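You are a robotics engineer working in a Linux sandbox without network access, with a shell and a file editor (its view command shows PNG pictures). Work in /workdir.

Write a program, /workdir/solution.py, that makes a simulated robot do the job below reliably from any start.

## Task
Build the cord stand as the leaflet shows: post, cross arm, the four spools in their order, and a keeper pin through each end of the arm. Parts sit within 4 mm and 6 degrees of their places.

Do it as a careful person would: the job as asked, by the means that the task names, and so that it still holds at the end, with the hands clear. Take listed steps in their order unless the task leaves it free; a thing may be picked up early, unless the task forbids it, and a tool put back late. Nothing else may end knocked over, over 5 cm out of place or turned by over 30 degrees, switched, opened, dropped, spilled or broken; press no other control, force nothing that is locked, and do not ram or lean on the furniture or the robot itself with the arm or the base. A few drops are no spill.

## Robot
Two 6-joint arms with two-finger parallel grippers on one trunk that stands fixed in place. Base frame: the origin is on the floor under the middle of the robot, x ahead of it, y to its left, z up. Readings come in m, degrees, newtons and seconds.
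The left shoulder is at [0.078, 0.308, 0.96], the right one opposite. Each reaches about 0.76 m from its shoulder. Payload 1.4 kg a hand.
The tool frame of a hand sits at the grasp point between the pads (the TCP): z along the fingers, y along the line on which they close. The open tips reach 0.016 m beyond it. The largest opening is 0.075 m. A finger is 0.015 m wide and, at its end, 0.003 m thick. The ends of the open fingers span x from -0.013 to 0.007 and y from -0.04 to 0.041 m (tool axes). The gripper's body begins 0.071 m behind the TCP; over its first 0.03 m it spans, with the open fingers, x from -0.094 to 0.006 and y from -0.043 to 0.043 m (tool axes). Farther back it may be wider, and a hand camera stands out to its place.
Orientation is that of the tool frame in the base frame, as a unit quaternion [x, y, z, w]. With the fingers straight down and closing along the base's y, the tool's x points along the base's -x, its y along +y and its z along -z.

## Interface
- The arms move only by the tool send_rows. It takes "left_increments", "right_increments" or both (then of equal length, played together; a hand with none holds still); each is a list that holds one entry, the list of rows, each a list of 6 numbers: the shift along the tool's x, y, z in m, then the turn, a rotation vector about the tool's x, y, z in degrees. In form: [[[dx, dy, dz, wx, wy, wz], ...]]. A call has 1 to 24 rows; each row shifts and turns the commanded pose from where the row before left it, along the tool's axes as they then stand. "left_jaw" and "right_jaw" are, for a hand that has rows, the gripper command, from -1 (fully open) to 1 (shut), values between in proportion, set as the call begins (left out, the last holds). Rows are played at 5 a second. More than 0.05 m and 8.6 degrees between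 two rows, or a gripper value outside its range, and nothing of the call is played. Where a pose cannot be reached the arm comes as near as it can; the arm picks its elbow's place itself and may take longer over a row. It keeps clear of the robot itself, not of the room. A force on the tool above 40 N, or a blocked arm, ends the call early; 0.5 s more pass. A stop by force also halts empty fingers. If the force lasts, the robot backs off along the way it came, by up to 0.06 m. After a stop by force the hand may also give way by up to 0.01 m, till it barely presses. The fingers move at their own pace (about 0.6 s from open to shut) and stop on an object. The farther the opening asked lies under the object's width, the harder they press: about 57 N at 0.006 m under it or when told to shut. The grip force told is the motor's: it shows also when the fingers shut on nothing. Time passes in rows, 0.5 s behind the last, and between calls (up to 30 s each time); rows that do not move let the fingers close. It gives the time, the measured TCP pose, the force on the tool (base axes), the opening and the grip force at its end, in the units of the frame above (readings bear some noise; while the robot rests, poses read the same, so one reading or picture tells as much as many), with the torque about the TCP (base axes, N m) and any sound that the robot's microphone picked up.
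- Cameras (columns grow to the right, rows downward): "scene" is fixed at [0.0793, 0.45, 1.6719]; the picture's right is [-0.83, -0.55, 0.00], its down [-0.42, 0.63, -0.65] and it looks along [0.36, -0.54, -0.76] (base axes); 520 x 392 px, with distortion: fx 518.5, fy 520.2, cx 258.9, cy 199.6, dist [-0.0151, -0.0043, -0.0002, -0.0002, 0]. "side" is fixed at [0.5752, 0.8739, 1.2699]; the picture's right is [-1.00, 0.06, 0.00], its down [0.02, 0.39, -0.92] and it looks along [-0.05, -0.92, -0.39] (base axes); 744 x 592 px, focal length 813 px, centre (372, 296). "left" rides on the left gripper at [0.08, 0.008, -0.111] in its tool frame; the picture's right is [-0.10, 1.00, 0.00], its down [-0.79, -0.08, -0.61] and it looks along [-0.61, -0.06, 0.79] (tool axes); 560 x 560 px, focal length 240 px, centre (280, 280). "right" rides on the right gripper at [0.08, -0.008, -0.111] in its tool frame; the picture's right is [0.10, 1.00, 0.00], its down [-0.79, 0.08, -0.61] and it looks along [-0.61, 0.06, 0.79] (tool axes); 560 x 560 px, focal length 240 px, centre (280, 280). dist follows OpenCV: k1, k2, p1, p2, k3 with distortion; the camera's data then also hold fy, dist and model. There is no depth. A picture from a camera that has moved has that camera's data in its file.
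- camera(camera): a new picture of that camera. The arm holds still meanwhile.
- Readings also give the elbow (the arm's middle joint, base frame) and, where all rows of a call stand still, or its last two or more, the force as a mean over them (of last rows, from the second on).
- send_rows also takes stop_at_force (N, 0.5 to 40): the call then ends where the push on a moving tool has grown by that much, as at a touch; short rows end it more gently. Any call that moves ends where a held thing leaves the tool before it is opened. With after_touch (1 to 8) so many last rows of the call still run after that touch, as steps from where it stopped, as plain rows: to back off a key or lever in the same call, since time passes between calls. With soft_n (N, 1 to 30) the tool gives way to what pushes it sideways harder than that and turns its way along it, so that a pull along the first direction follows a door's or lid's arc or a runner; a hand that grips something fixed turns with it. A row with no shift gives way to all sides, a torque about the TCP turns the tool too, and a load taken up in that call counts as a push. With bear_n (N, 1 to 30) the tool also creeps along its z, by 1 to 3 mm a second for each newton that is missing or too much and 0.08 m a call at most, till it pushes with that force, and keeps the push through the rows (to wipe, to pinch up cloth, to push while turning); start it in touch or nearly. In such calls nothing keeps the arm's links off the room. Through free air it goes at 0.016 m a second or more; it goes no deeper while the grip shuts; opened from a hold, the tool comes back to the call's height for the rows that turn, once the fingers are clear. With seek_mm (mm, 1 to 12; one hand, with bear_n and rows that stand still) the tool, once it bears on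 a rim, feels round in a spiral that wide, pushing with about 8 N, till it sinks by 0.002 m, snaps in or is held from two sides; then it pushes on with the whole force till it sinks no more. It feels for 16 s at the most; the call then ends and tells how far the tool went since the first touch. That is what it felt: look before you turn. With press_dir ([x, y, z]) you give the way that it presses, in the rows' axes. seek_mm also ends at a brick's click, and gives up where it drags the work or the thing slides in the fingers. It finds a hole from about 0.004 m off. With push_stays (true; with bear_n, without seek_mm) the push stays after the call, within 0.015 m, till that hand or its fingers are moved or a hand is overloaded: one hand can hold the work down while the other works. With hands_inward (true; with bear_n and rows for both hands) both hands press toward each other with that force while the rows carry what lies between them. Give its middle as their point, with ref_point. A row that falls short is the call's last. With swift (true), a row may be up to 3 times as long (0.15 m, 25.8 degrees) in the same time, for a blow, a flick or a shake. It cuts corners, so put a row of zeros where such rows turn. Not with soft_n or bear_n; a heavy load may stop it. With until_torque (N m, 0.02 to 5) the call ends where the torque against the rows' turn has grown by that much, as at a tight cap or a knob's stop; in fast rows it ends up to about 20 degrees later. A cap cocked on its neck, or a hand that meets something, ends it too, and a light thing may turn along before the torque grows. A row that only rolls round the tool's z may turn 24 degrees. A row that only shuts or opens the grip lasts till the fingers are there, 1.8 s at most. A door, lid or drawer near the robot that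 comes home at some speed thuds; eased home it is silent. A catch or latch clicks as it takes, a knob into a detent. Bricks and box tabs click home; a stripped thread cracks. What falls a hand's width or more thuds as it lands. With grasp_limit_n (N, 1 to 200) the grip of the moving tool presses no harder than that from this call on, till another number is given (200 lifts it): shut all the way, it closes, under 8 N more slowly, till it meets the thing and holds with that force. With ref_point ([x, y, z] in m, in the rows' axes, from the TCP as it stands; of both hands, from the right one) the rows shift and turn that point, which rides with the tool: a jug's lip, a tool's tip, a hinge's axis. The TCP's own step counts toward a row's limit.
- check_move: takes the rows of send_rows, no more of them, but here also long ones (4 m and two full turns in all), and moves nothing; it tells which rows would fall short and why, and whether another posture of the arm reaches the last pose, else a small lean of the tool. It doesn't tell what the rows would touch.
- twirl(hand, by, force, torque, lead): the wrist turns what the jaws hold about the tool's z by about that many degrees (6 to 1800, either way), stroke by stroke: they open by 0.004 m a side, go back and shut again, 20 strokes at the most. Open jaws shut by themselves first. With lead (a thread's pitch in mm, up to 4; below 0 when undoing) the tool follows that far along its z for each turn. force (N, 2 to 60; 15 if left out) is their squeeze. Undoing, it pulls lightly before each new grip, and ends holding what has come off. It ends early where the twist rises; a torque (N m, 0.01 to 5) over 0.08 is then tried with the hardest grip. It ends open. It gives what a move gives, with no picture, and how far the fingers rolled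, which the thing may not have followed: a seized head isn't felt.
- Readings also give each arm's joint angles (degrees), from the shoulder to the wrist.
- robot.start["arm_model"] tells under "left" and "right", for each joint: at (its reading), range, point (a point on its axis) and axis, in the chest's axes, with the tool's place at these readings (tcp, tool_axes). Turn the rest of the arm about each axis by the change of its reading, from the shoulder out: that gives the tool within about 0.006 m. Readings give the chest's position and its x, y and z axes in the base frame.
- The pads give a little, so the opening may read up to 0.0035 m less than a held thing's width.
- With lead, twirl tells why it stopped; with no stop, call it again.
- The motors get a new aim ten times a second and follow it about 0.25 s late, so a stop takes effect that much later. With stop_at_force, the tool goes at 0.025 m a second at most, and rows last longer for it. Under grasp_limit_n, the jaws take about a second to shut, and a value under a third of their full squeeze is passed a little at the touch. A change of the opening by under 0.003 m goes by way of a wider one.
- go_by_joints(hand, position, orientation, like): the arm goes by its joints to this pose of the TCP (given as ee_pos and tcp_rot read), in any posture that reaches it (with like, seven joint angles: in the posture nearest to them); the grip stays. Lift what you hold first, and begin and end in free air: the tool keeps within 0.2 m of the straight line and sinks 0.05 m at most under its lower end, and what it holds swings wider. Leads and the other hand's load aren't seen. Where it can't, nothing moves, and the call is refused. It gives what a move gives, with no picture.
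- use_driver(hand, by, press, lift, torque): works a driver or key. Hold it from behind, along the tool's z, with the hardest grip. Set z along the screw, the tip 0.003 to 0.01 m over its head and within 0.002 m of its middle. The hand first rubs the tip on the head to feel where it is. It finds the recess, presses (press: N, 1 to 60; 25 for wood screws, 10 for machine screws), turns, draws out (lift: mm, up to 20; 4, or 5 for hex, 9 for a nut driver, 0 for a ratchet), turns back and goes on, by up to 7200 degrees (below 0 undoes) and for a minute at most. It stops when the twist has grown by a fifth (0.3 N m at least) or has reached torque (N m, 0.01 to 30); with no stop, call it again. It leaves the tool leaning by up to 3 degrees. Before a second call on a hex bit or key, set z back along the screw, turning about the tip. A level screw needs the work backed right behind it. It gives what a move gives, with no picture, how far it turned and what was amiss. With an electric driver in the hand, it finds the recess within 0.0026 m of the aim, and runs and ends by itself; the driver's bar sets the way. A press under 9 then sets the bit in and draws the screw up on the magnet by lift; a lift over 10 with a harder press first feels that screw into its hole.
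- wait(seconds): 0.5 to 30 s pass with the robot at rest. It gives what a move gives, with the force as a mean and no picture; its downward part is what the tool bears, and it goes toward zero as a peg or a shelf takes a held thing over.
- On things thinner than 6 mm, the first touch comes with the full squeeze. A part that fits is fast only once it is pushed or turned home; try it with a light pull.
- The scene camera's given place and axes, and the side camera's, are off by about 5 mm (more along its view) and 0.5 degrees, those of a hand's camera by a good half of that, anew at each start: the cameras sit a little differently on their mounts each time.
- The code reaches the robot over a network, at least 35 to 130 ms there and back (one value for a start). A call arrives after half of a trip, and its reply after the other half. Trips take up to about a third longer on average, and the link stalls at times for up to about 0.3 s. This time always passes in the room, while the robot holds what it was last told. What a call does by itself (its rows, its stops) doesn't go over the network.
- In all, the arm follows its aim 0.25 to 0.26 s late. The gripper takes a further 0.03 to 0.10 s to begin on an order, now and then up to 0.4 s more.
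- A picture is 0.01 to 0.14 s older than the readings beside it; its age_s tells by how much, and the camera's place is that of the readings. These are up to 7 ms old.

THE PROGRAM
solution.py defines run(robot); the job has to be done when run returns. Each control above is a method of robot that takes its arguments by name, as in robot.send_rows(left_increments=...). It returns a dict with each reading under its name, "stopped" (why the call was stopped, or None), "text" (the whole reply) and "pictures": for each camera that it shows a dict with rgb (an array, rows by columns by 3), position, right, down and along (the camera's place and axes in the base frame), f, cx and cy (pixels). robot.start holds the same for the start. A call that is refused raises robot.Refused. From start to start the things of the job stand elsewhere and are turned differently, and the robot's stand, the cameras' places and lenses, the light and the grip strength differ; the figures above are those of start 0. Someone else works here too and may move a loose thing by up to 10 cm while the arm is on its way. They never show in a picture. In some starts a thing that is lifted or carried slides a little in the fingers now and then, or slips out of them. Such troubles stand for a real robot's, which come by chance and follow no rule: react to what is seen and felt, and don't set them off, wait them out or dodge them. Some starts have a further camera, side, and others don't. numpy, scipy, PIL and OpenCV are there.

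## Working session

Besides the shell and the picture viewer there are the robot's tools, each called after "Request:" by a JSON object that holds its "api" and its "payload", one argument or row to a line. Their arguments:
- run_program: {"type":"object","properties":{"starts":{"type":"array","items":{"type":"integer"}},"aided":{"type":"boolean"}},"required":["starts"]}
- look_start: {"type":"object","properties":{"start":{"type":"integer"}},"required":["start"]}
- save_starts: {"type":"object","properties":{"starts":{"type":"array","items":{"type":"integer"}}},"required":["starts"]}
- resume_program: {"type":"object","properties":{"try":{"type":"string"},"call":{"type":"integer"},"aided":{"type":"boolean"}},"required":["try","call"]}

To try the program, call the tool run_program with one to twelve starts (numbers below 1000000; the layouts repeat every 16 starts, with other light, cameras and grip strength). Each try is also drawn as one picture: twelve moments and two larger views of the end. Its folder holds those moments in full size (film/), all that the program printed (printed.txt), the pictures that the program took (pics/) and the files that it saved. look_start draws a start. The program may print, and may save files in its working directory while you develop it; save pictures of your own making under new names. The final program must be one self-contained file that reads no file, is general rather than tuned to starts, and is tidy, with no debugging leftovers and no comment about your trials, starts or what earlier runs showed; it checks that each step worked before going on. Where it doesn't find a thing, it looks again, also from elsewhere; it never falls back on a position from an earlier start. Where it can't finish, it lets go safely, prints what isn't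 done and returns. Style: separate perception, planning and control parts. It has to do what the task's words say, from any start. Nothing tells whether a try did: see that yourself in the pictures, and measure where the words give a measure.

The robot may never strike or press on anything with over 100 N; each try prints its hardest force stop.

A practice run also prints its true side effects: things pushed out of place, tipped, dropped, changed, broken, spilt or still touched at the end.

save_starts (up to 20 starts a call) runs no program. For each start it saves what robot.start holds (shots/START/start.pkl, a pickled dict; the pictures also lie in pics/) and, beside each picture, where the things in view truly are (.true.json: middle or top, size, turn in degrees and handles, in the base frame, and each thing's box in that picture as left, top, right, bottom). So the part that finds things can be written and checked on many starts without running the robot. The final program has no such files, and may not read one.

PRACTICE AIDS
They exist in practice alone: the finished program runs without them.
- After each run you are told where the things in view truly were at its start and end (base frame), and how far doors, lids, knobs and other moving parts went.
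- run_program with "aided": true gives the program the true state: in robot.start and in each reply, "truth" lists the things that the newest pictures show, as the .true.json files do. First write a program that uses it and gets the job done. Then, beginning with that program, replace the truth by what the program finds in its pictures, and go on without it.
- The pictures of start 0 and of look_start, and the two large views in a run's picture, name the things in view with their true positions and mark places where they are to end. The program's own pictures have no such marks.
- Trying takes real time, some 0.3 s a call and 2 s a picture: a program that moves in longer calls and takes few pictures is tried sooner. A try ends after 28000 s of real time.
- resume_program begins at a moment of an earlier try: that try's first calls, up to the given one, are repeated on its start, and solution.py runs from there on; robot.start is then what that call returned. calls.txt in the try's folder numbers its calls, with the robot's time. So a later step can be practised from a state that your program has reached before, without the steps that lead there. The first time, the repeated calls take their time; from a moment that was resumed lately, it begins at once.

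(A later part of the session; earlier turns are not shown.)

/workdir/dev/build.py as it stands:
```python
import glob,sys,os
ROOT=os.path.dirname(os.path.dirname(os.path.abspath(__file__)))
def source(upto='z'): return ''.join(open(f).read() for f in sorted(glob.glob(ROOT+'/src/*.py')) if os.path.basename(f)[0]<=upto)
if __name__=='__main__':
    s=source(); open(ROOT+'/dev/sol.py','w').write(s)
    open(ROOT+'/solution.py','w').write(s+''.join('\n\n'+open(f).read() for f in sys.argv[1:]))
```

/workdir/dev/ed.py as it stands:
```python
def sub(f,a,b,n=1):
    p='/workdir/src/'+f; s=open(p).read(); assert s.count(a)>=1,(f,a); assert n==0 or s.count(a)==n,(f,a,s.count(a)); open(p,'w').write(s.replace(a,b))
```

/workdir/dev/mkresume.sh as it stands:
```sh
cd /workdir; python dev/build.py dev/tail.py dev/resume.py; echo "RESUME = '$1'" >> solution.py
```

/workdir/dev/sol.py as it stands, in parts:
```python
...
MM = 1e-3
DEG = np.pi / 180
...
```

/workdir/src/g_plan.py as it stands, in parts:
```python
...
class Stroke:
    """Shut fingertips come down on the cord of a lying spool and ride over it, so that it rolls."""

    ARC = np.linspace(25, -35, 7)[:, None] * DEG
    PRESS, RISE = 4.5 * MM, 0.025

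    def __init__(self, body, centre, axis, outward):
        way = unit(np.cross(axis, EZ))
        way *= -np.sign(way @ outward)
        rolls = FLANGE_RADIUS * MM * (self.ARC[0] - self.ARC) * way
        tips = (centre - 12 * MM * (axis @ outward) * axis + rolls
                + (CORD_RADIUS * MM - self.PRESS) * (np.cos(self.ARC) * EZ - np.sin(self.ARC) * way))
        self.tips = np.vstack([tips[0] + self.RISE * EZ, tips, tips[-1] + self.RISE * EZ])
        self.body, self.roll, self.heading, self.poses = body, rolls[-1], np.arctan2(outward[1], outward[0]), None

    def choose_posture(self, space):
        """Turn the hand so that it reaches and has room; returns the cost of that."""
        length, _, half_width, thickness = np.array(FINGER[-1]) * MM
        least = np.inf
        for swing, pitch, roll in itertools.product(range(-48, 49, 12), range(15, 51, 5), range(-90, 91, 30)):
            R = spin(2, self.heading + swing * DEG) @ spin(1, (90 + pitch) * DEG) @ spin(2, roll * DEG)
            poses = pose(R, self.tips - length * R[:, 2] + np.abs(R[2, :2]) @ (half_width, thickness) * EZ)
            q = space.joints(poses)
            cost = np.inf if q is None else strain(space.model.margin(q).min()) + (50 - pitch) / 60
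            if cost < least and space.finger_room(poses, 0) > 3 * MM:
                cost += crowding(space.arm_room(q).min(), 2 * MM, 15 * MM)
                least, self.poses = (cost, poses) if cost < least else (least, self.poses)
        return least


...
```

View /workdir/runs/018_start64/film.png

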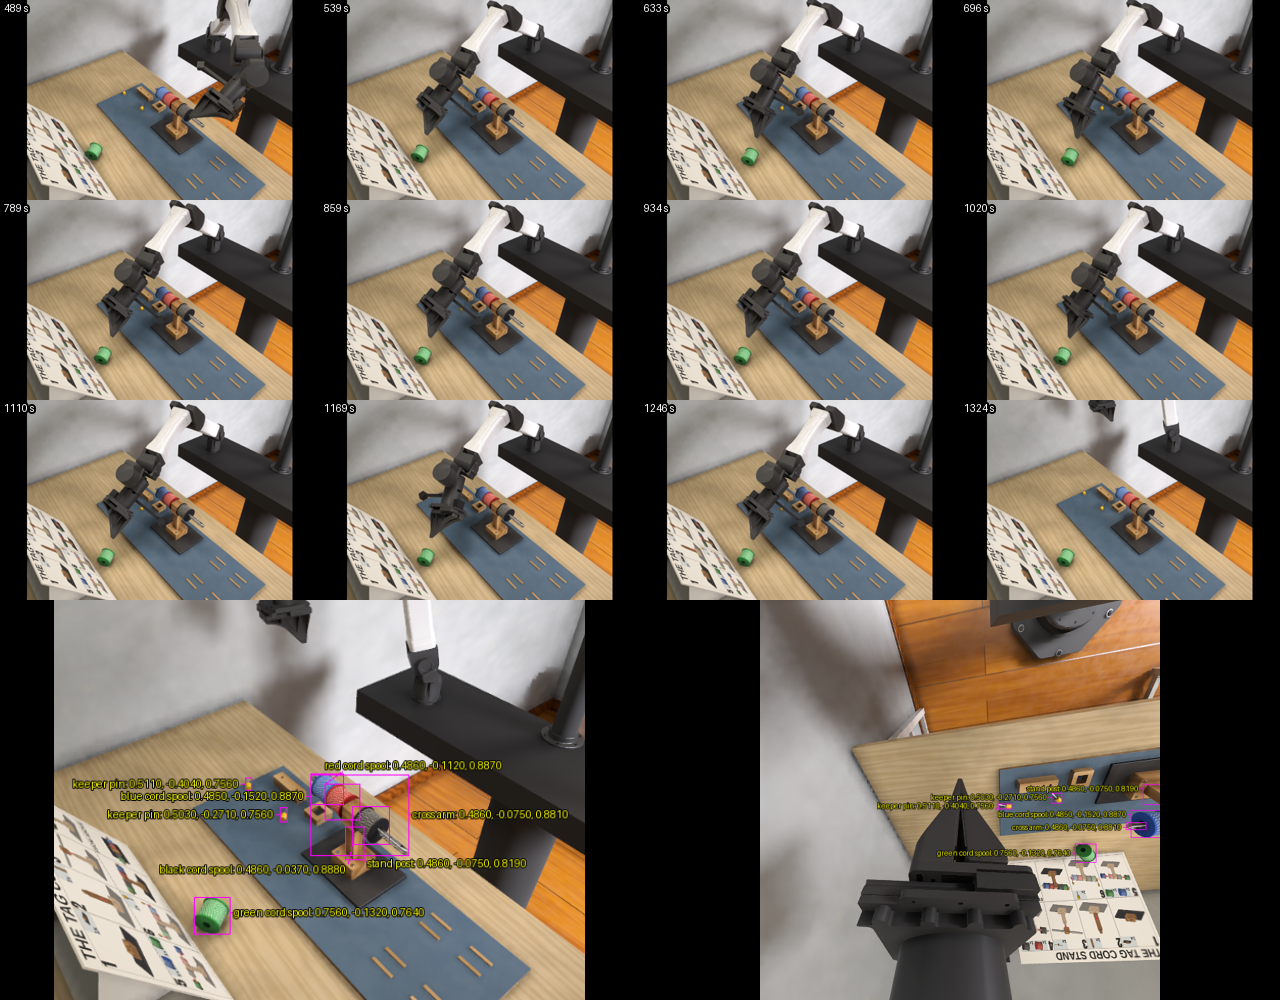

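```bash
cd /workdir; grep -n "CORD_RADIUS\|FLANGE_RADIUS" src/b_shapes.py | head -3; cat dev/t_far2.py; cat dev/job.py; ls runs/018_start64/ | head -20
```

```text
163:SPOOL_HALF, FLANGE_RADIUS, CORD_RADIUS = 20, 24, 22
232:    shape.cylinder(ORIGIN, CORD_RADIUS, 3 - SPOOL_HALF, SPOOL_HALF - 3, colour + CORD)
234:        shape.cylinder(ORIGIN, FLANGE_RADIUS, SPOOL_HALF - 3, SPOOL_HALF, colour, axes=axes)
from job import *
g=load_solution(); globals().update({k:v for k,v in g.items() if not k.startswith('__')})
g['note']=lambda *w:print('   ',*w)
np.set_printoptions(precision=2)
for path in sys.argv[1:]:
    J=renew(upgrade(load_job(path))); W,P=J.world,J.planner; P.setbacks={b:[] for b in P.setbacks}
    part=W.spools[3]; part.state='loose'
    for k in range(9):
        t=time.time(); leg=P.way(part,P.seats[5]); s=P.stroke(part)
        print(part.centre()/MM,'leg',leg and (round(leg.cost,1),leg.width),'stroke',s and (s.body.side,s.roll/MM,s.body.model.ik(s.poses[1])/DEG),round(time.time()-t,1))
        if not s: break
        part.T=moved(part.T,s.roll)
import sys,time,numpy as np
g={'__name__':'solution'}
def load_solution(path='/workdir/solution.py'):
    exec(compile(open(path).read(),'solution.py','exec'),g); return g
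def upgrade(J):
    """Bring an older dump up to the present code."""
    W,P=J.world,J.planner
    W.wall=g['Node'](np.eye(4),W.board,g['wall_shape']())
    P.grips={p.kind.name:g['Grips'](p.kind) for p in W.parts[:3]+W.pins[:1]}
    if not hasattr(P,'setbacks'): P.setbacks={b:[] for b in P.bodies.values()}
    return J
def renew(J):
    for b in J.planner.bodies.values(): b.place()
    J.planner.setbacks={b:[] for b in J.planner.setbacks}; return J
calls.txt
film
film.png
log.pkl
notes.txt
pics
printed.txt
solution.py
```

```bash
cd /workdir/dev; python - <<'E'
from ed import sub
sub('g_plan.py','''    ARC = np.linspace(25, -35, 7)[:, None] * DEG
    PRESS, RISE = 4.5 * MM, 0.025''','''    ARC = np.linspace(45, -5, 6)[:, None] * DEG
    PRESS, RISE = 10 * MM, 0.03''')
E
cd ..; python dev/build.py dev/tail.py; cd dev; python t_far2.py ../runs/015_start64/job_244_t.pkl; cd ..; sh dev/mkresume.sh /workdir/runs/015_start64/job_244_t.pkl
```

```text
[ 781.54 -181.39  759.84] leg None stroke ('right', array([-11.29,  17.64,  -0.  ]), array([  2.17,  85.94,  39.76,  -8.24,  49.96, -77.87])) 0.8
[ 770.25 -163.75  759.84] leg None stroke ('right', array([-11.29,  17.64,  -0.  ]), array([ 5.55, 81.96, 41.4 ,  2.75, 85.32, 86.87])) 1.0
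[ 758.96 -146.11  759.84] leg None stroke ('right', array([-11.29,  17.64,  -0.  ]), array([  9.59,  79.17,  41.62,   8.21,  68.22, -76.2 ])) 1.1
[ 747.67 -128.47  759.84] leg None stroke ('right', array([-11.29,  17.64,  -0.  ]), array([ 9.26, 77.85, 45.02,  3.26, 85.8 , 57.23])) 1.4
[ 736.38 -110.83  759.84] leg None stroke ('right', array([-11.29,  17.64,  -0.  ]), array([12.98, 76.65, 44.3 , 15.39, 96.19, 96.62])) 1.4
[725.09 -93.19 759.84] leg None stroke ('right', array([-11.29,  17.64,  -0.  ]), array([ 11.48,  75.81,  47.38,  10.86,  56.79, -87.15])) 1.6
[713.8  -75.55 759.84] leg None stroke ('right', array([-11.29,  17.64,  -0.  ]), array([14.12, 74.48, 48.09,  8.56, 85.95, 56.89])) 1.9
[702.51 -57.91 759.84] leg None stroke ('right', array([-11.29,  17.64,  -0.  ]), array([17.72, 74.67, 44.8 , 21.81, 95.35, 96.97])) 3.5
[691.22 -40.27 759.84] leg (np.float64(10.6), np.float64(0.044)) stroke ('right', array([-11.29,  17.64,  -0.  ]), array([ 18.86,  73.91,  45.31,  15.09,  69.09, -48.48])) 4.0
```

Request:
{"api": "resume_program", "payload": {
  "try": "015_start64",
  "call": 244
}}

```text
start 64: the program ran to its end; ended at 1304 s after 424 calls; force stops 0; side effects: none; picture: runs/019_start64/film.png
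truly, at the start (base frame, m): stand post middle [0.45, -0.225, 0.811], turned -90.0 degrees; cross arm middle [0.635, -0.197, 0.768], turned -179.0 degrees; black cord spool middle [0.591, 0.049, 0.773], turned 60.0 degrees; red cord spool middle [0.393, 0.108, 0.768], turned 19.0 degrees; green cord spool middle [0.694, -0.068, 0.764], turned -98.0 degrees; blue cord spool middle [0.505, 0.204, 0.773], turned -49.0 degrees; keeper pin middle [0.504, -0.272, 0.756], turned 132.0 degrees; keeper pin middle [0.512, -0.405, 0.756], turned 158.0 degrees; stand foot middle [0.485, -0.075, 0.767], turned -90.0 degrees; blue work board middle [0.525, -0.075, 0.756], turned -90.0 degrees
truly, at the end (base frame, m): stand post middle [0.486, -0.075, 0.819], turned -90.0 degrees; cross arm middle [0.486, -0.075, 0.881], turned -91.0 degrees; black cord spool middle [0.486, -0.038, 0.887], turned 89.0 degrees; red cord spool middle [0.485, -0.112, 0.887], turned 89.0 degrees; green cord spool middle [0.487, 0.003, 0.887], turned 89.0 degrees; blue cord spool middle [0.484, -0.152, 0.887], turned -91.0 degrees; keeper pin middle [0.488, 0.035, 0.891], turned 88.0 degrees; keeper pin middle [0.484, -0.186, 0.891], turned 169.0 degrees
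The cord stand is built.
```

```bash
cd /workdir; grep -E "TROUBLE|text|REFUSED|forestall|ANCHOR|END|watcher False|roundabout|askew|find |fetch|deliver" runs/019_start64/notes.txt | cut -c1-170 | head -70
```

```text
[  2    0s p02] find green spool  True [ 251.8 -104.9   15.8]
[ 10  508s p05] find green spool  True [245.1 -93.4  15.2]
[ 20  535s p08] find green spool  True [ 251.8 -101.3   15.8]
[ 30  560s p11] find green spool  True [244.4 -89.2  16. ]
[ 40  585s p14] find green spool  True [251.7 -97.9  15.8]
[ 50  611s p17] find green spool  True [243.  -84.7  15.8]
[ 59  634s p20] find green spool  True [251.8 -95.7  15.4]
[ 69  659s p23] find green spool  True [244.7 -83.   15.7]
[ 79  683s p26] find green spool  True [239.7 -70.   16.1]
[ 88  702s p29] find green spool  True [234.6 -57.2  16.3]
[ 96  720s p32] find green spool  True [234.5 -57.7  15.6]
[105  743s p35] find green spool  True [226.6 -44.6  15.3]
[113  761s p38] find green spool  True [199.1  -8.9  15.1]
[120  777s p41] find green spool  True [177.2  20.1  15.3]
[122  792s p41] ANCHOR [ 0.   0.4 -1.9  1.4  0.2  0.2]
[131  808s p44] find green spool  True [172.9  33.1  15.1]
[138  827s p47] find green spool  True [170.7  47.1  15.1]
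[138  827s p47] fetch green spool left False 11.47 width 44.0 1.47 0.0
[155  866s p49] deliver green spool ('left', True, np.float64(0.0))
[180  910s p59] fetch keeper pin right True 1.92 width 12.8 0.05 0.44
[191  938s p61] deliver keeper pin ('right', True, np.float64(0.9))
[214  982s p69] fetch keeper pin right True 3.71 width 12.8 0.04 2.63
[214  982s p69]    roundabout
[226 1008s p71] deliver keeper pin ('right', True, np.float64(0.6))
[317 1129s p115] TROUBLE the keeper pin did not enter
[318 1131s p115] deliver keeper pin ('right', True, np.float64(2.9))
[400 1246s p153] find keeper pin  False False
[423 1299s p160] askew [-0.1 -0.1  0.5  0.  -0.1 -1.1]
[424 1304s p160] END cpu 97.44
```

```bash
cd /workdir; awk '/\[226 /,0' runs/019_start64/notes.txt | cut -c1-190 | head -220
```

```text
[226 1008s p71] deliver keeper pin ('right', True, np.float64(0.6))
[228 1016s p71]    watch cost 1.2
[229 1022s p71] watcher True True
[230 1022s p72] look right True 0.0 0 [0. 0. 0. 0. 0. 0.]
[231 1022s p73]       measure cross arm built 0.63 187 [ 0.5  0.1 -0.2 -0.2  1.6 -0.3]
[231 1022s p73]       measure keeper pin held 0.68 336 [-0.4 -0.1  0.9 -0.1 -0.6  0. ]
[231 1022s p73]    miss [-2.2  2.  49.6] [-0.  -1.6  1.4] True 0.68 base [ 0.1 -0.1 -0.1 -0.1  1.  -0.3]
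[235 1030s p73]       reach 4 calls, miss [-0.3  0.4  0.5] [0.  0.1 0.1]
[236 1030s p74] look right True 0.0 0 [0. 0. 0. 0. 0. 0.]
[237 1030s p75]       measure cross arm built 0.65 171 [-3.1 -0.5 -1.5 -0.4 -1.3 -0.4]
[237 1030s p75]       measure keeper pin held 0.51 249 [ 0.4  0.4  0.8 -0.3  0.1 -0. ]
[237 1030s p75]    miss [ 4.5  1.3 26.6] [-0.5  1.  -1.4] True 0.51 base [-2.6 -0.7 -1.5 -0.4 -0.3 -0.7]
[241 1037s p76] look right True 0.0 0 [0. 0. 0. 0. 0. 0.]
[242 1037s p77]       measure cross arm built 0.64 231 [ 1.8 -0.7  0.3  0.2 -0.1  0.6]
[242 1037s p77]       measure keeper pin held 0.56 184 [-0.  0.  0.  0. -0.  0.]
[242 1037s p77]    miss [-1.2 -0.3 26.3] [ 0.6 -0.4 -0.2] True 0.56 base [-0.8 -1.3 -1.3 -0.2 -0.4 -0.2]
[248 1048s p77]       reach 6 calls, miss [-0.6  0.3 -1.9] [ 0.1 -0.2  0. ]
[249 1048s p78] look right True 0.0 0 [0. 0. 0. 0. 0. 0.]
[250 1048s p79]       measure cross arm built 0.71 198 [-2.   0.5 -0.4  0.2  0.3 -0.5]
[250 1048s p79]       measure keeper pin held 0.53 192 [-0.  -0.  -0.1 -0.2 -0.2  0. ]
[250 1048s p79]    miss [ 2.2  1.1 25.6] [-0.6 -0.3 -0.1] True 0.53 base [-2.9 -0.7 -1.7  0.  -0.1 -0.7]
[251 1052s p79] entered [ 2.1 18.6] [0.  0.4 0.1]
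[252 1052s p80] look right True 0.0 0 [0. 0. 0. 0. 0. 0.]
[253 1052s p81]       measure cross arm built 0.68 231 [ 1.7 -0.8  0.4 -0.1  0.4  0. ]
[253 1052s p81]       measure keeper pin held 0.4 155 [0. 0. 0. 0. 0. 0.]
[253 1052s p81]    miss [ 0.5  0.1 18.9] [-0.4 -1.3  0.4] True 0.4 base [-1.4 -1.6 -1.2 -0.1  0.3 -0.7]
[255 1055s p82] look right True 0.0 0 [0. 0. 0. 0. 0. 0.]
[256 1055s p83]       measure cross arm built 0.61 188 [ 1.1  0.2 -0.2 -0.2  0.   0.1]
[256 1055s p83]       measure keeper pin held 0.59 207 [-0.   0.  -0.   0.   0.1 -0. ]
[256 1055s p83]    miss [ 0.5 -0.2 32.7] [-0.5 -1.8  0.7] True 0.59 base [-0.2 -1.4 -1.5 -0.3  0.4 -0.6]
[259 1060s p84] look right True 0.0 0 [0. 0. 0. 0. 0. 0.]
[260 1060s p85]       measure cross arm built 0.6 189 [ 0.8 -0.2  0.1 -0.   0.3  0.4]
[260 1060s p85]       measure keeper pin held 0.55 219 [-0.1  0.  -0.   0.   0.1 -0. ]
[260 1060s p85]    miss [-0.7 -0.2 27.1] [ 0.4 -0.2  0.6] True 0.55 base [ 0.5 -1.7 -1.4 -0.3  0.6 -0.2]
[261 1064s p85] entered [ 0.5 14.6] [-0.2 -1.   1.3]
[262 1064s p86] look right True 0.0 62 [ 0.1 -0.  -0.  -0.   0.  -0. ]
[263 1064s p87]       measure cross arm built 0.6 209 [-0.9  0.   0.4  0.2 -0.4 -0.4]
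[263 1064s p87]       measure keeper pin held 0.34 168 [0. 0. 0. 0. 0. 0.]
[263 1064s p87]    miss [ 1.   0.2 13.3] [-0.2 -0.2 -0.3] True 0.34 base [-0.3 -1.6 -1.  -0.1  0.2 -0.6]
[265 1067s p88] look right True 0.0 0 [0. 0. 0. 0. 0. 0.]
[266 1067s p89]       measure cross arm built 0.65 183 [-0.5  0.2 -0.5 -0.2 -1.2  0.1]
[266 1067s p89]       measure keeper pin held 0.61 238 [-0.1  0.  -0.   0.   0.1 -0. ]
[266 1067s p89]    miss [ 2.7 -0.1 28.8] [-0.2  0.3 -1.1] True 0.61 base [-0.4 -1.4 -1.5 -0.3 -0.9 -0.5]
[270 1074s p90] look right True 0.0 0 [0. 0. 0. 0. 0. 0.]
[271 1074s p91]       measure cross arm built 0.63 196 [-0.   0.2  0.3  0.1  0.2 -0.2]
[271 1074s p91]       measure keeper pin held 0.56 208 [ 0.   0.  -0.   0.1  0.1  0. ]
[271 1074s p91]    miss [ 0.4  0.5 27.2] [-0.3 -0.3  0.1] True 0.56 base [-0.5 -1.2 -1.2 -0.2 -0.7 -0.7]
[272 1077s p91] entered [ 1.6 14.7] [ 0.2 -0.4 -0.7]
[273 1077s p92] look right True 0.0 0 [0. 0. 0. 0. 0. 0.]
[274 1077s p93]       measure cross arm built 0.66 222 [-0.4 -0.7 -0.1  0.1  0.2  0.1]
[274 1077s p93]       measure keeper pin held 0.4 148 [0. 0. 0. 0. 0. 0.]
[274 1077s p93]    miss [ 1.7 -0.3 15.3] [ 0.2 -0.4  0.3] True 0.4 base [-1.  -1.9 -1.3 -0.1 -0.5 -0.6]
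[276 1080s p94] look right True 0.0 0 [0. 0. 0. 0. 0. 0.]
[277 1080s p95]       measure cross arm built 0.54 194 [ 0.7  0.5 -0.2 -0.2  0.3 -0.4]
[277 1080s p95]       measure keeper pin held 0.6 230 [ 0.   0.   0.   0.1 -0.  -0. ]
[277 1080s p95]    miss [ 2.4 -0.9 32.6] [-0.2 -0.7  0.8] True 0.6 base [-0.4 -1.4 -1.5 -0.3 -0.1 -1. ]
[281 1087s p96] look right True 0.0 0 [0. 0. 0. 0. 0. 0.]
[282 1087s p97]       measure cross arm built 0.69 190 [-1.4  0.3  0.   0.1 -0.4  0. ]
[282 1087s p97]       measure keeper pin held 0.52 211 [ 0.   0.   0.   0.   0.1 -0. ]
[282 1087s p97]    miss [ 1.6  0.3 25.3] [ 0.1  0.2 -0.5] True 0.52 base [-1.7 -1.1 -1.4 -0.2 -0.5 -1. ]
[288 1098s p97]       reach 6 calls, miss [-0.2 -0.4  1.3] [0.  0.1 0. ]
[289 1098s p98] look right True 0.0 0 [0. 0. 0. 0. 0. 0.]
[290 1098s p99]       measure cross arm built 0.64 201 [ 0.5 -0.2 -0.1 -0.1 -0.3  0. ]
[290 1098s p99]       measure keeper pin held 0.52 209 [-0.   0.  -0.   0.1  0.  -0. ]
[290 1098s p99]    miss [-0.8  0.4 27.3] [ 0.   0.2 -0.2] True 0.52 base [-1.1 -1.4 -1.5 -0.3 -0.8 -0.9]
[291 1101s p99] entered [ 2.  19.2] [-0.6 -1.   0.4]
[292 1101s p100] look right True 0.0 0 [0. 0. 0. 0. 0. 0.]
[293 1101s p101]       measure cross arm built 0.67 247 [ 1.8 -0.4  0.6  0.1  0.9  0.2]
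[293 1101s p101]       measure keeper pin held 0.46 154 [0. 0. 0. 0. 0. 0.]
[293 1101s p101]    miss [-0.3 -1.  20.4] [ 0.1 -1.5  0.8] True 0.46 base [ 0.5 -1.7 -1.  -0.2  0.1 -0.8]
[295 1104s p102] look right True 0.0 0 [0. 0. 0. 0. 0. 0.]
[296 1104s p103]       measure cross arm built 0.65 202 [-1.1  0.2 -0.5 -0.1 -1.   0.3]
[296 1104s p103]       measure keeper pin held 0.55 211 [ 0.   0.  -0.   0.1 -0.1  0. ]
[296 1104s p103]    miss [ 1.2 -1.6 28.9] [ 0.3 -1.1  0. ] True 0.55 base [-0.3 -1.5 -1.4 -0.2 -0.9 -0.5]
[298 1107s p104] look right True 0.0 0 [0. 0. 0. 0. 0. 0.]
[299 1107s p105]       measure cross arm built 0.68 195 [-0.3  0.  -0.  -0.   0.2 -0.1]
[299 1107s p105]       measure keeper pin held 0.54 211 [-0.1  0.  -0.   0.1  0.  -0. ]
[299 1107s p105]    miss [ 0.6 -0.1 27.6] [-0.1 -0.4  0.1] True 0.54 base [-0.6 -1.5 -1.5 -0.3 -0.8 -0.6]
[300 1110s p105] entered [ 1.7 19.3] [-0.3 -0.7  1. ]
[301 1110s p106] look right True 0.0 0 [0. 0. 0. 0. 0. 0.]
[302 1110s p107]       measure cross arm built 0.64 218 [ 0.5 -0.1  0.4  0.1  1.1 -0.5]
[302 1110s p107]       measure keeper pin held 0.43 168 [0. 0. 0. 0. 0. 0.]
[302 1110s p107]    miss [ 0.9  0.4 21. ] [-0.6 -1.6  1.1] True 0.43 base [-0.6 -1.6 -1.  -0.2  0.3 -1.1]
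[304 1113s p108] look right True 0.0 0 [0. 0. 0. 0. 0. 0.]
[305 1113s p109]       measure cross arm built 0.6 199 [ 0.2  0.2 -0.2  0.  -0.  -0.1]
[305 1113s p109]       measure keeper pin held 0.54 220 [-0.1  0.  -0.   0.   0.   0. ]
[305 1113s p109]    miss [ 0.3  0.4 28.7] [-0.7 -1.5  1.1] True 0.54 base [-0.4 -1.3 -1.3 -0.2  0.3 -1.2]
[309 1120s p110] look right True 0.0 0 [0. 0. 0. 0. 0. 0.]
[310 1120s p111]       measure cross arm built 0.56 179 [ 0.2 -0.2  0.  -0.1  0.2  0.1]
[310 1120s p111]       measure keeper pin held 0.54 204 [-0.1  0.   0.   0.  -0.2  0. ]
[310 1120s p111]    miss [-0.4  0.  25.6] [-0.   0.2 -0. ] True 0.54 base [-0.2 -1.5 -1.2 -0.2  0.6 -1.1]
[311 1123s p111] entered [ 1.8 18.3] [-0.5  0.3 -0.1]
[312 1123s p112] look right True 0.0 0 [0. 0. 0. 0. 0. 0.]
[313 1123s p113]       measure cross arm built 0.69 225 [ 1.  -0.2  0.1  0.   0.9  0.5]
[313 1123s p113]       measure keeper pin held 0.44 160 [0. 0. 0. 0. 0. 0.]
[313 1123s p113]    miss [ 0.5 -1.4 19.9] [ 0.4 -1.5  1. ] True 0.44 base [ 0.5 -1.8 -1.1 -0.2  1.4 -0.6]
[315 1126s p114] look right True 0.0 0 [0. 0. 0. 0. 0. 0.]
[316 1126s p115]       measure cross arm built 0.62 167 [-3.9  0.7 -0.5  0.1 -1.5 -0.6]
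[316 1126s p115]       measure keeper pin held 0.46 235 [0. 0. 0. 0. 0. 0.]
[316 1126s p115]    miss [ 5.  -0.5 27.6] [-0.2 -0.9 -0.3] True 0.46 base [-3.  -1.1 -1.5 -0.1 -0.1 -1.1]
[317 1129s p115] TROUBLE the keeper pin did not enter
[318 1131s p115]    jaws right 11.4
[318 1131s p115] deliver keeper pin ('right', True, np.float64(2.9))
[320 1139s p115]    watch cost 1.15
[322 1148s p115] watcher True True
[323 1148s p116] look right True 0.0 0 [0. 0. 0. 0. 0. 0.]
[324 1148s p117]       measure cross arm built 0.61 314 [ 2.6  1.1  0.5  0.3  0.4 -0.1]
[324 1148s p117]       measure keeper pin held 0.7 249 [ 0.1 -0.1  0.  -0.3 -0.2 -0. ]
[324 1148s p117]    miss [-1.2 -1.2 47.1] [-0.3 -0.8  0.3] True 0.7 base [-0.5  0.1 -1.   0.2  0.3 -1.2]
[326 1151s p118] look right True 0.0 0 [0. 0. 0. 0. 0. 0.]
[327 1151s p119]       measure cross arm built 0.67 316 [ 0.2 -0.5  0.2 -0.2  0.1  0.3]
[327 1151s p119]       measure keeper pin held 0.59 234 [ 0.1 -0.   0.1  0.  -0.1  0. ]
[327 1151s p119]    miss [-0.4 -0.1 27.7] [0.2 0.  0.2] True 0.59 base [-0.3 -0.5 -0.8 -0.   0.4 -1. ]
[328 1154s p119] entered [ 0.8 13.8] [ 0.3  0.  -0.1]
[329 1154s p120] look right True 0.0 0 [0. 0. 0. 0. 0. 0.]
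[330 1154s p121]       measure cross arm built 0.69 311 [ 0.5 -0.1  0.2  0.2 -0.1  0. ]
[330 1154s p121]       measure keeper pin held 0.44 185 [0. 0. 0. 0. 0. 0.]
[330 1154s p121]    miss [ 0.1 -0.4 13.3] [ 0.1 -0.4  0.3] True 0.44 base [ 0.3 -0.6 -0.6  0.2  0.2 -0.9]
[332 1157s p122] look right True 0.0 0 [0. 0. 0. 0. 0. 0.]
[333 1157s p123]       measure cross arm built 0.68 309 [ 0.3  0.1 -0.3  0.1  0.  -0.1]
[333 1157s p123]       measure keeper pin held 0.63 228 [-0.1 -0.  -0.  -0.   0.1  0. ]
[333 1157s p123]    miss [ 1.1 -0.8 32.7] [-0.1 -0.8  0.8] True 0.63 base [ 0.6 -0.4 -0.9  0.2  0.3 -1.1]
[335 1160s p124] look right True 0.0 0 [0. 0. 0. 0. 0. 0.]
[336 1160s p125]       measure cross arm built 0.71 318 [-1.   0.   0.  -0.3 -0.  -0.1]
[336 1160s p125]       measure keeper pin held 0.63 231 [-0.  -0.  -0.   0.   0.1  0. ]
[336 1160s p125]    miss [ 1.1 -0.4 26.8] [-0.1  0.3 -0.1] True 0.63 base [-0.5 -0.4 -0.9 -0.   0.2 -1.1]
[340 1168s p125]       reach 4 calls, miss [-0.3 -0.2 -1.3] [ 0.1 -0.2  0.3]
[341 1168s p126] look right True 0.0 0 [0. 0. 0. 0. 0. 0.]
[342 1168s p127]       measure cross arm built 0.7 319 [ 0.2  0.   0.3 -0.  -0.1  0.1]
[342 1168s p127]       measure keeper pin held 0.57 233 [ 0.1 -0.   0.   0.  -0.   0. ]
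[342 1168s p127]    miss [-0.3  0.1 24.8] [-0.   0.2 -0.3] True 0.57 base [-0.2 -0.4 -0.6 -0.1  0.2 -1.1]
[343 1171s p127] entered [ 0.5 14.2] [-0.5 -0.3 -0.8]
[344 1171s p128] look right True 0.0 0 [0. 0. 0. 0. 0. 0.]
[345 1171s p129]       measure cross arm built 0.63 311 [ 0.2 -0.2  0.1  0.1 -0.1  0.1]
[345 1171s p129]       measure keeper pin held 0.42 182 [0. 0. 0. 0. 0. 0.]
[345 1171s p129]    miss [ 0.2  0.4 13.8] [-0.  -0.2 -0.1] True 0.42 base [ 0.  -0.6 -0.5  0.   0.1 -1. ]
[347 1174s p130] look right True 0.0 0 [0. 0. 0. 0. 0. 0.]
[348 1174s p131]       measure cross arm built 0.63 313 [-0.1  0.3 -0.7  0.4  0.1 -0.2]
[348 1174s p131]       measure keeper pin held 0.63 229 [ 0.1 -0.   0.   0.  -0.1  0. ]
[348 1174s p131]    miss [ 2.   0.2 33.2] [-0.4 -1.   0.6] True 0.63 base [-0.1 -0.2 -1.1  0.4  0.1 -1.2]
[353 1184s p131]       reach 5 calls, miss [-0.6 -0.  -0.6] [ 0.  -0.1  0.2]
[354 1184s p132] look right True 0.0 0 [0. 0. 0. 0. 0. 0.]
[355 1184s p133]       measure cross arm built 0.66 323 [-0.2  0.   0.7 -0.4  0.1 -0. ]
[355 1184s p133]       measure keeper pin held 0.56 233 [ 0.1 -0.   0.1  0.   0.1 -0. ]
[355 1184s p133]    miss [ 0.1  0.4 25.5] [-0.   0.6 -0.1] True 0.56 base [-0.3 -0.3 -0.5  0.   0.2 -1.2]
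[356 1187s p133] entered [ 1.2 13.1] [-0.4 -0.4  0.3]
[357 1187s p134] look right True 0.0 0 [0. 0. 0. 0. 0. 0.]
[358 1187s p135]       measure cross arm built 0.65 315 [-0.3 -0.   0.2  0.3 -0.2  0.2]
[358 1187s p135]       measure keeper pin held 0.46 183 [0. 0. 0. 0. 0. 0.]
[358 1187s p135]    miss [ 0.7  0.8 12.5] [ 0.1 -0.1 -0.1] True 0.46 base [-0.6 -0.2 -0.3  0.3  0.  -1. ]
[360 1190s p136] look right True 0.0 0 [0. 0. 0. 0. 0. 0.]
[361 1190s p137]       measure cross arm built 0.66 314 [ 0.6  0.5 -0.9 -0.   0.  -0.5]
[361 1190s p137]       measure keeper pin held 0.63 230 [ 0.1 -0.   0.  -0.  -0.  -0. ]
[361 1190s p137]    miss [ 1.2  0.9 35.6] [-0.6 -0.6  0.5] True 0.63 base [ 0.   0.3 -1.2  0.3  0.1 -1.5]
[363 1194s p138] look right True 0.0 0 [0. 0. 0. 0. 0. 0.]
[364 1194s p139]       measure cross arm built 0.66 317 [-0.4 -0.6  0.5 -0.4  0.2  0.3]
[364 1194s p139]       measure keeper pin held 0.65 231 [ 0.2 -0.1  0.3  0.3  3.5  0. ]
[364 1194s p139]    miss [ 0.   1.2 26.2] [0.4 4.  0.5] True 0.65 base [-0.5 -0.5 -0.7 -0.1  0.2 -1.2]
[370 1205s p139]       reach 6 calls, miss [-0.4 -0.2 -0.2] [ 0. -0.  0.]
[371 1205s p140] look right True 0.0 0 [0. 0. 0. 0. 0. 0.]
[372 1205s p141]       measure cross arm built 0.66 323 [ 0.4  0.1 -0.3  0.3 -0.   0. ]
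[372 1205s p141]       measure keeper pin held 0.55 232 [-0.  0. -0. -0. -0.  0.]
[372 1205s p141]    miss [-0.5  0.4 26.4] [ 0.  -0.3 -0.1] True 0.55 base [-0.1 -0.3 -0.9  0.3  0.2 -1.1]
[373 1208s p141] entered [ 0.6 13.5] [ 0.3 -0.3  0.4]
[374 1208s p142] look right True 0.0 0 [0. 0. 0. 0. 0. 0.]
[375 1208s p143]       measure cross arm built 0.62 314 [ 0.5 -0.   0.3 -0.3  0.  -0.2]
[375 1208s p143]       measure keeper pin held 0.49 182 [0. 0. 0. 0. 0. 0.]
[375 1208s p143]    miss [ 0.2  0.5 13.3] [-0.2  0.1  0. ] True 0.49 base [ 0.4 -0.5 -0.7 -0.   0.3 -1.3]
[377 1212s p144] look right True 0.0 0 [0. 0. 0. 0. 0. 0.]
[378 1212s p145]       measure cross arm built 0.61 317 [-0.7 -0.1 -0.2  0.   0.1 -0. ]
[378 1212s p145]       measure keeper pin held 0.64 231 [-0.1  0.  -0.  -0.  -0.2  0. ]
[378 1212s p145]    miss [ 0.8  0.4 31.6] [-0.2 -0.4  0.6] True 0.64 base [-0.4 -0.6 -0.9  0.   0.4 -1.3]
[384 1222s p145]       reach 6 calls, miss [-0.2  0.7  0.6] [ 0.   0.1 -0.2]
[385 1222s p146] look right True 0.0 0 [0. 0. 0. 0. 0. 0.]
[386 1222s p147]       measure cross arm built 0.6 326 [ 0.7  0.2  0.3  0.3 -0.2  0. ]
[386 1222s p147]       measure keeper pin held 0.6 234 [1.6 0.1 1.  0.1 1.3 0. ]
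[386 1222s p147]    miss [ 0.1 -1.1 27.5] [0.  1.  0.1] True 0.6 base [ 0.4 -0.3 -0.5  0.3  0.2 -1.3]
[389 1227s p148] look right True 0.0 0 [0. 0. 0. 0. 0. 0.]
[390 1227s p149]       measure cross arm built 0.7 320 [-0.8 -0.1 -0.6  0.   0.  -0. ]
[390 1227s p149]       measure keeper pin held 0.52 240 [-0.2  0.  -0.  -0.1  0.3  0. ]
[390 1227s p149]    miss [ 0.7  0.2 27.6] [0.  0.3 0.2] True 0.52 base [-0.4 -0.4 -1.1  0.3  0.2 -1.4]
[391 1230s p149] entered [ 0.6 13.4] [0.6 0.5 0.4]
[392 1230s p150] look right True 0.0 0 [0. 0. 0. 0. 0. 0.]
[393 1230s p151]       measure cross arm built 0.72 321 [ 0.7 -0.2  0.4 -0.2 -0.1  0.3]
[393 1230s p151]       measure keeper pin held 0.52 178 [-1.8 -0.  -1.4 -0.3 -0.2 -0. ]
[393 1230s p151]    miss [-0.3  1.5 11.5] [ 0.3 -0.1 -0.3] True 0.52 base [ 0.3 -0.6 -0.7  0.1  0.2 -1.1]
[394 1234s p151] slid [ 2.7 15. ] [-0.9  0.2 -0.9]
[397 1238s p152] look right True 0.0 0 [0. 0. 0. 0. 0. 0.]
[398 1238s p153]    in seat 0.37 4 [-1.2  0.1 -0.3  0.2 -0.5  0. ]
[400 1246s p153]    in seat 0.37 4 [ 0.   0.1 -0.7 -0.2  0.1 -0. ]
[400 1246s p153] find keeper pin  False False
[401 1246s p154] look scene True 0.97 1476 [0. 0. 0. 0. 0. 0.]
[402 1246s p155] look side True 0.88 566 [0. 0. 0. 0. 0. 0.]
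[402 1246s p155]    in seat 0.83 4 [ 0.4  0.3  5.7 -0.4  0.5 -0. ]
[408 1266s p156]       measure keeper pin loose 0.87 115 [ 0.3  1.5 -2.7 -6.9 -1.3  0. ]
[413 1274s p157]    jaws left 11.7
[414 1277s p157] slid [ 1.  13.4] [-1.6  0.7 -0.1]
[417 1281s p158]       measure cross arm built 0.73 77 [-1.2  1.4  0.8 -0.4 -1.5  0. ]
[417 1281s p158]    in seat 0.88 1 [ 0.   0.2 -1.1 -3.1 -0.4  0. ]
[417 1281s p158] RESULT left keeper pin [ 0.   0.2 -1.1 -3.1 -0.4  0. ]
[423 1299s p160] audit cross arm 0.92 [-0.4  0.1  0.5 -0.1 -0.3 -1.1]
[423 1299s p160] audit red spool 0.98 [-1.   0.2 -0.1 -0.  -0.1  0. ]
[423 1299s p160] audit black spool 0.89 [ 1.1  0.2  0.2 -0.1 -0.1  0. ]
[423 1299s p160]       measure blue spool built 0.88 460 [ 1.4  0.2 -1.1 -0.2  0.5  0. ]
[423 1299s p160] audit blue spool 0.88 [-0.9  0.7 -0.3 -0.1  0.   0. ]
[423 1299s p160]       measure green spool built 0.91 544 [-2.1 -0.4  0.   0.5 -1.7  0. ]
[423 1299s p160] audit green spool 0.91 [1.  0.4 1.6 0.1 0.2 0. ]
[423 1299s p160] audit keeper pin 0.91 [ 0.6 -0.5  1.1  0.7  0.6  0. ]
[423 1299s p160] audit keeper pin 0.87 [-0.5  0.4 -0.9 -1.2 -0.6  0. ]
[423 1299s p160] askew [-0.1 -0.1  0.5  0.  -0.1 -1.1]
[424 1304s p160] END cpu 97.44
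```

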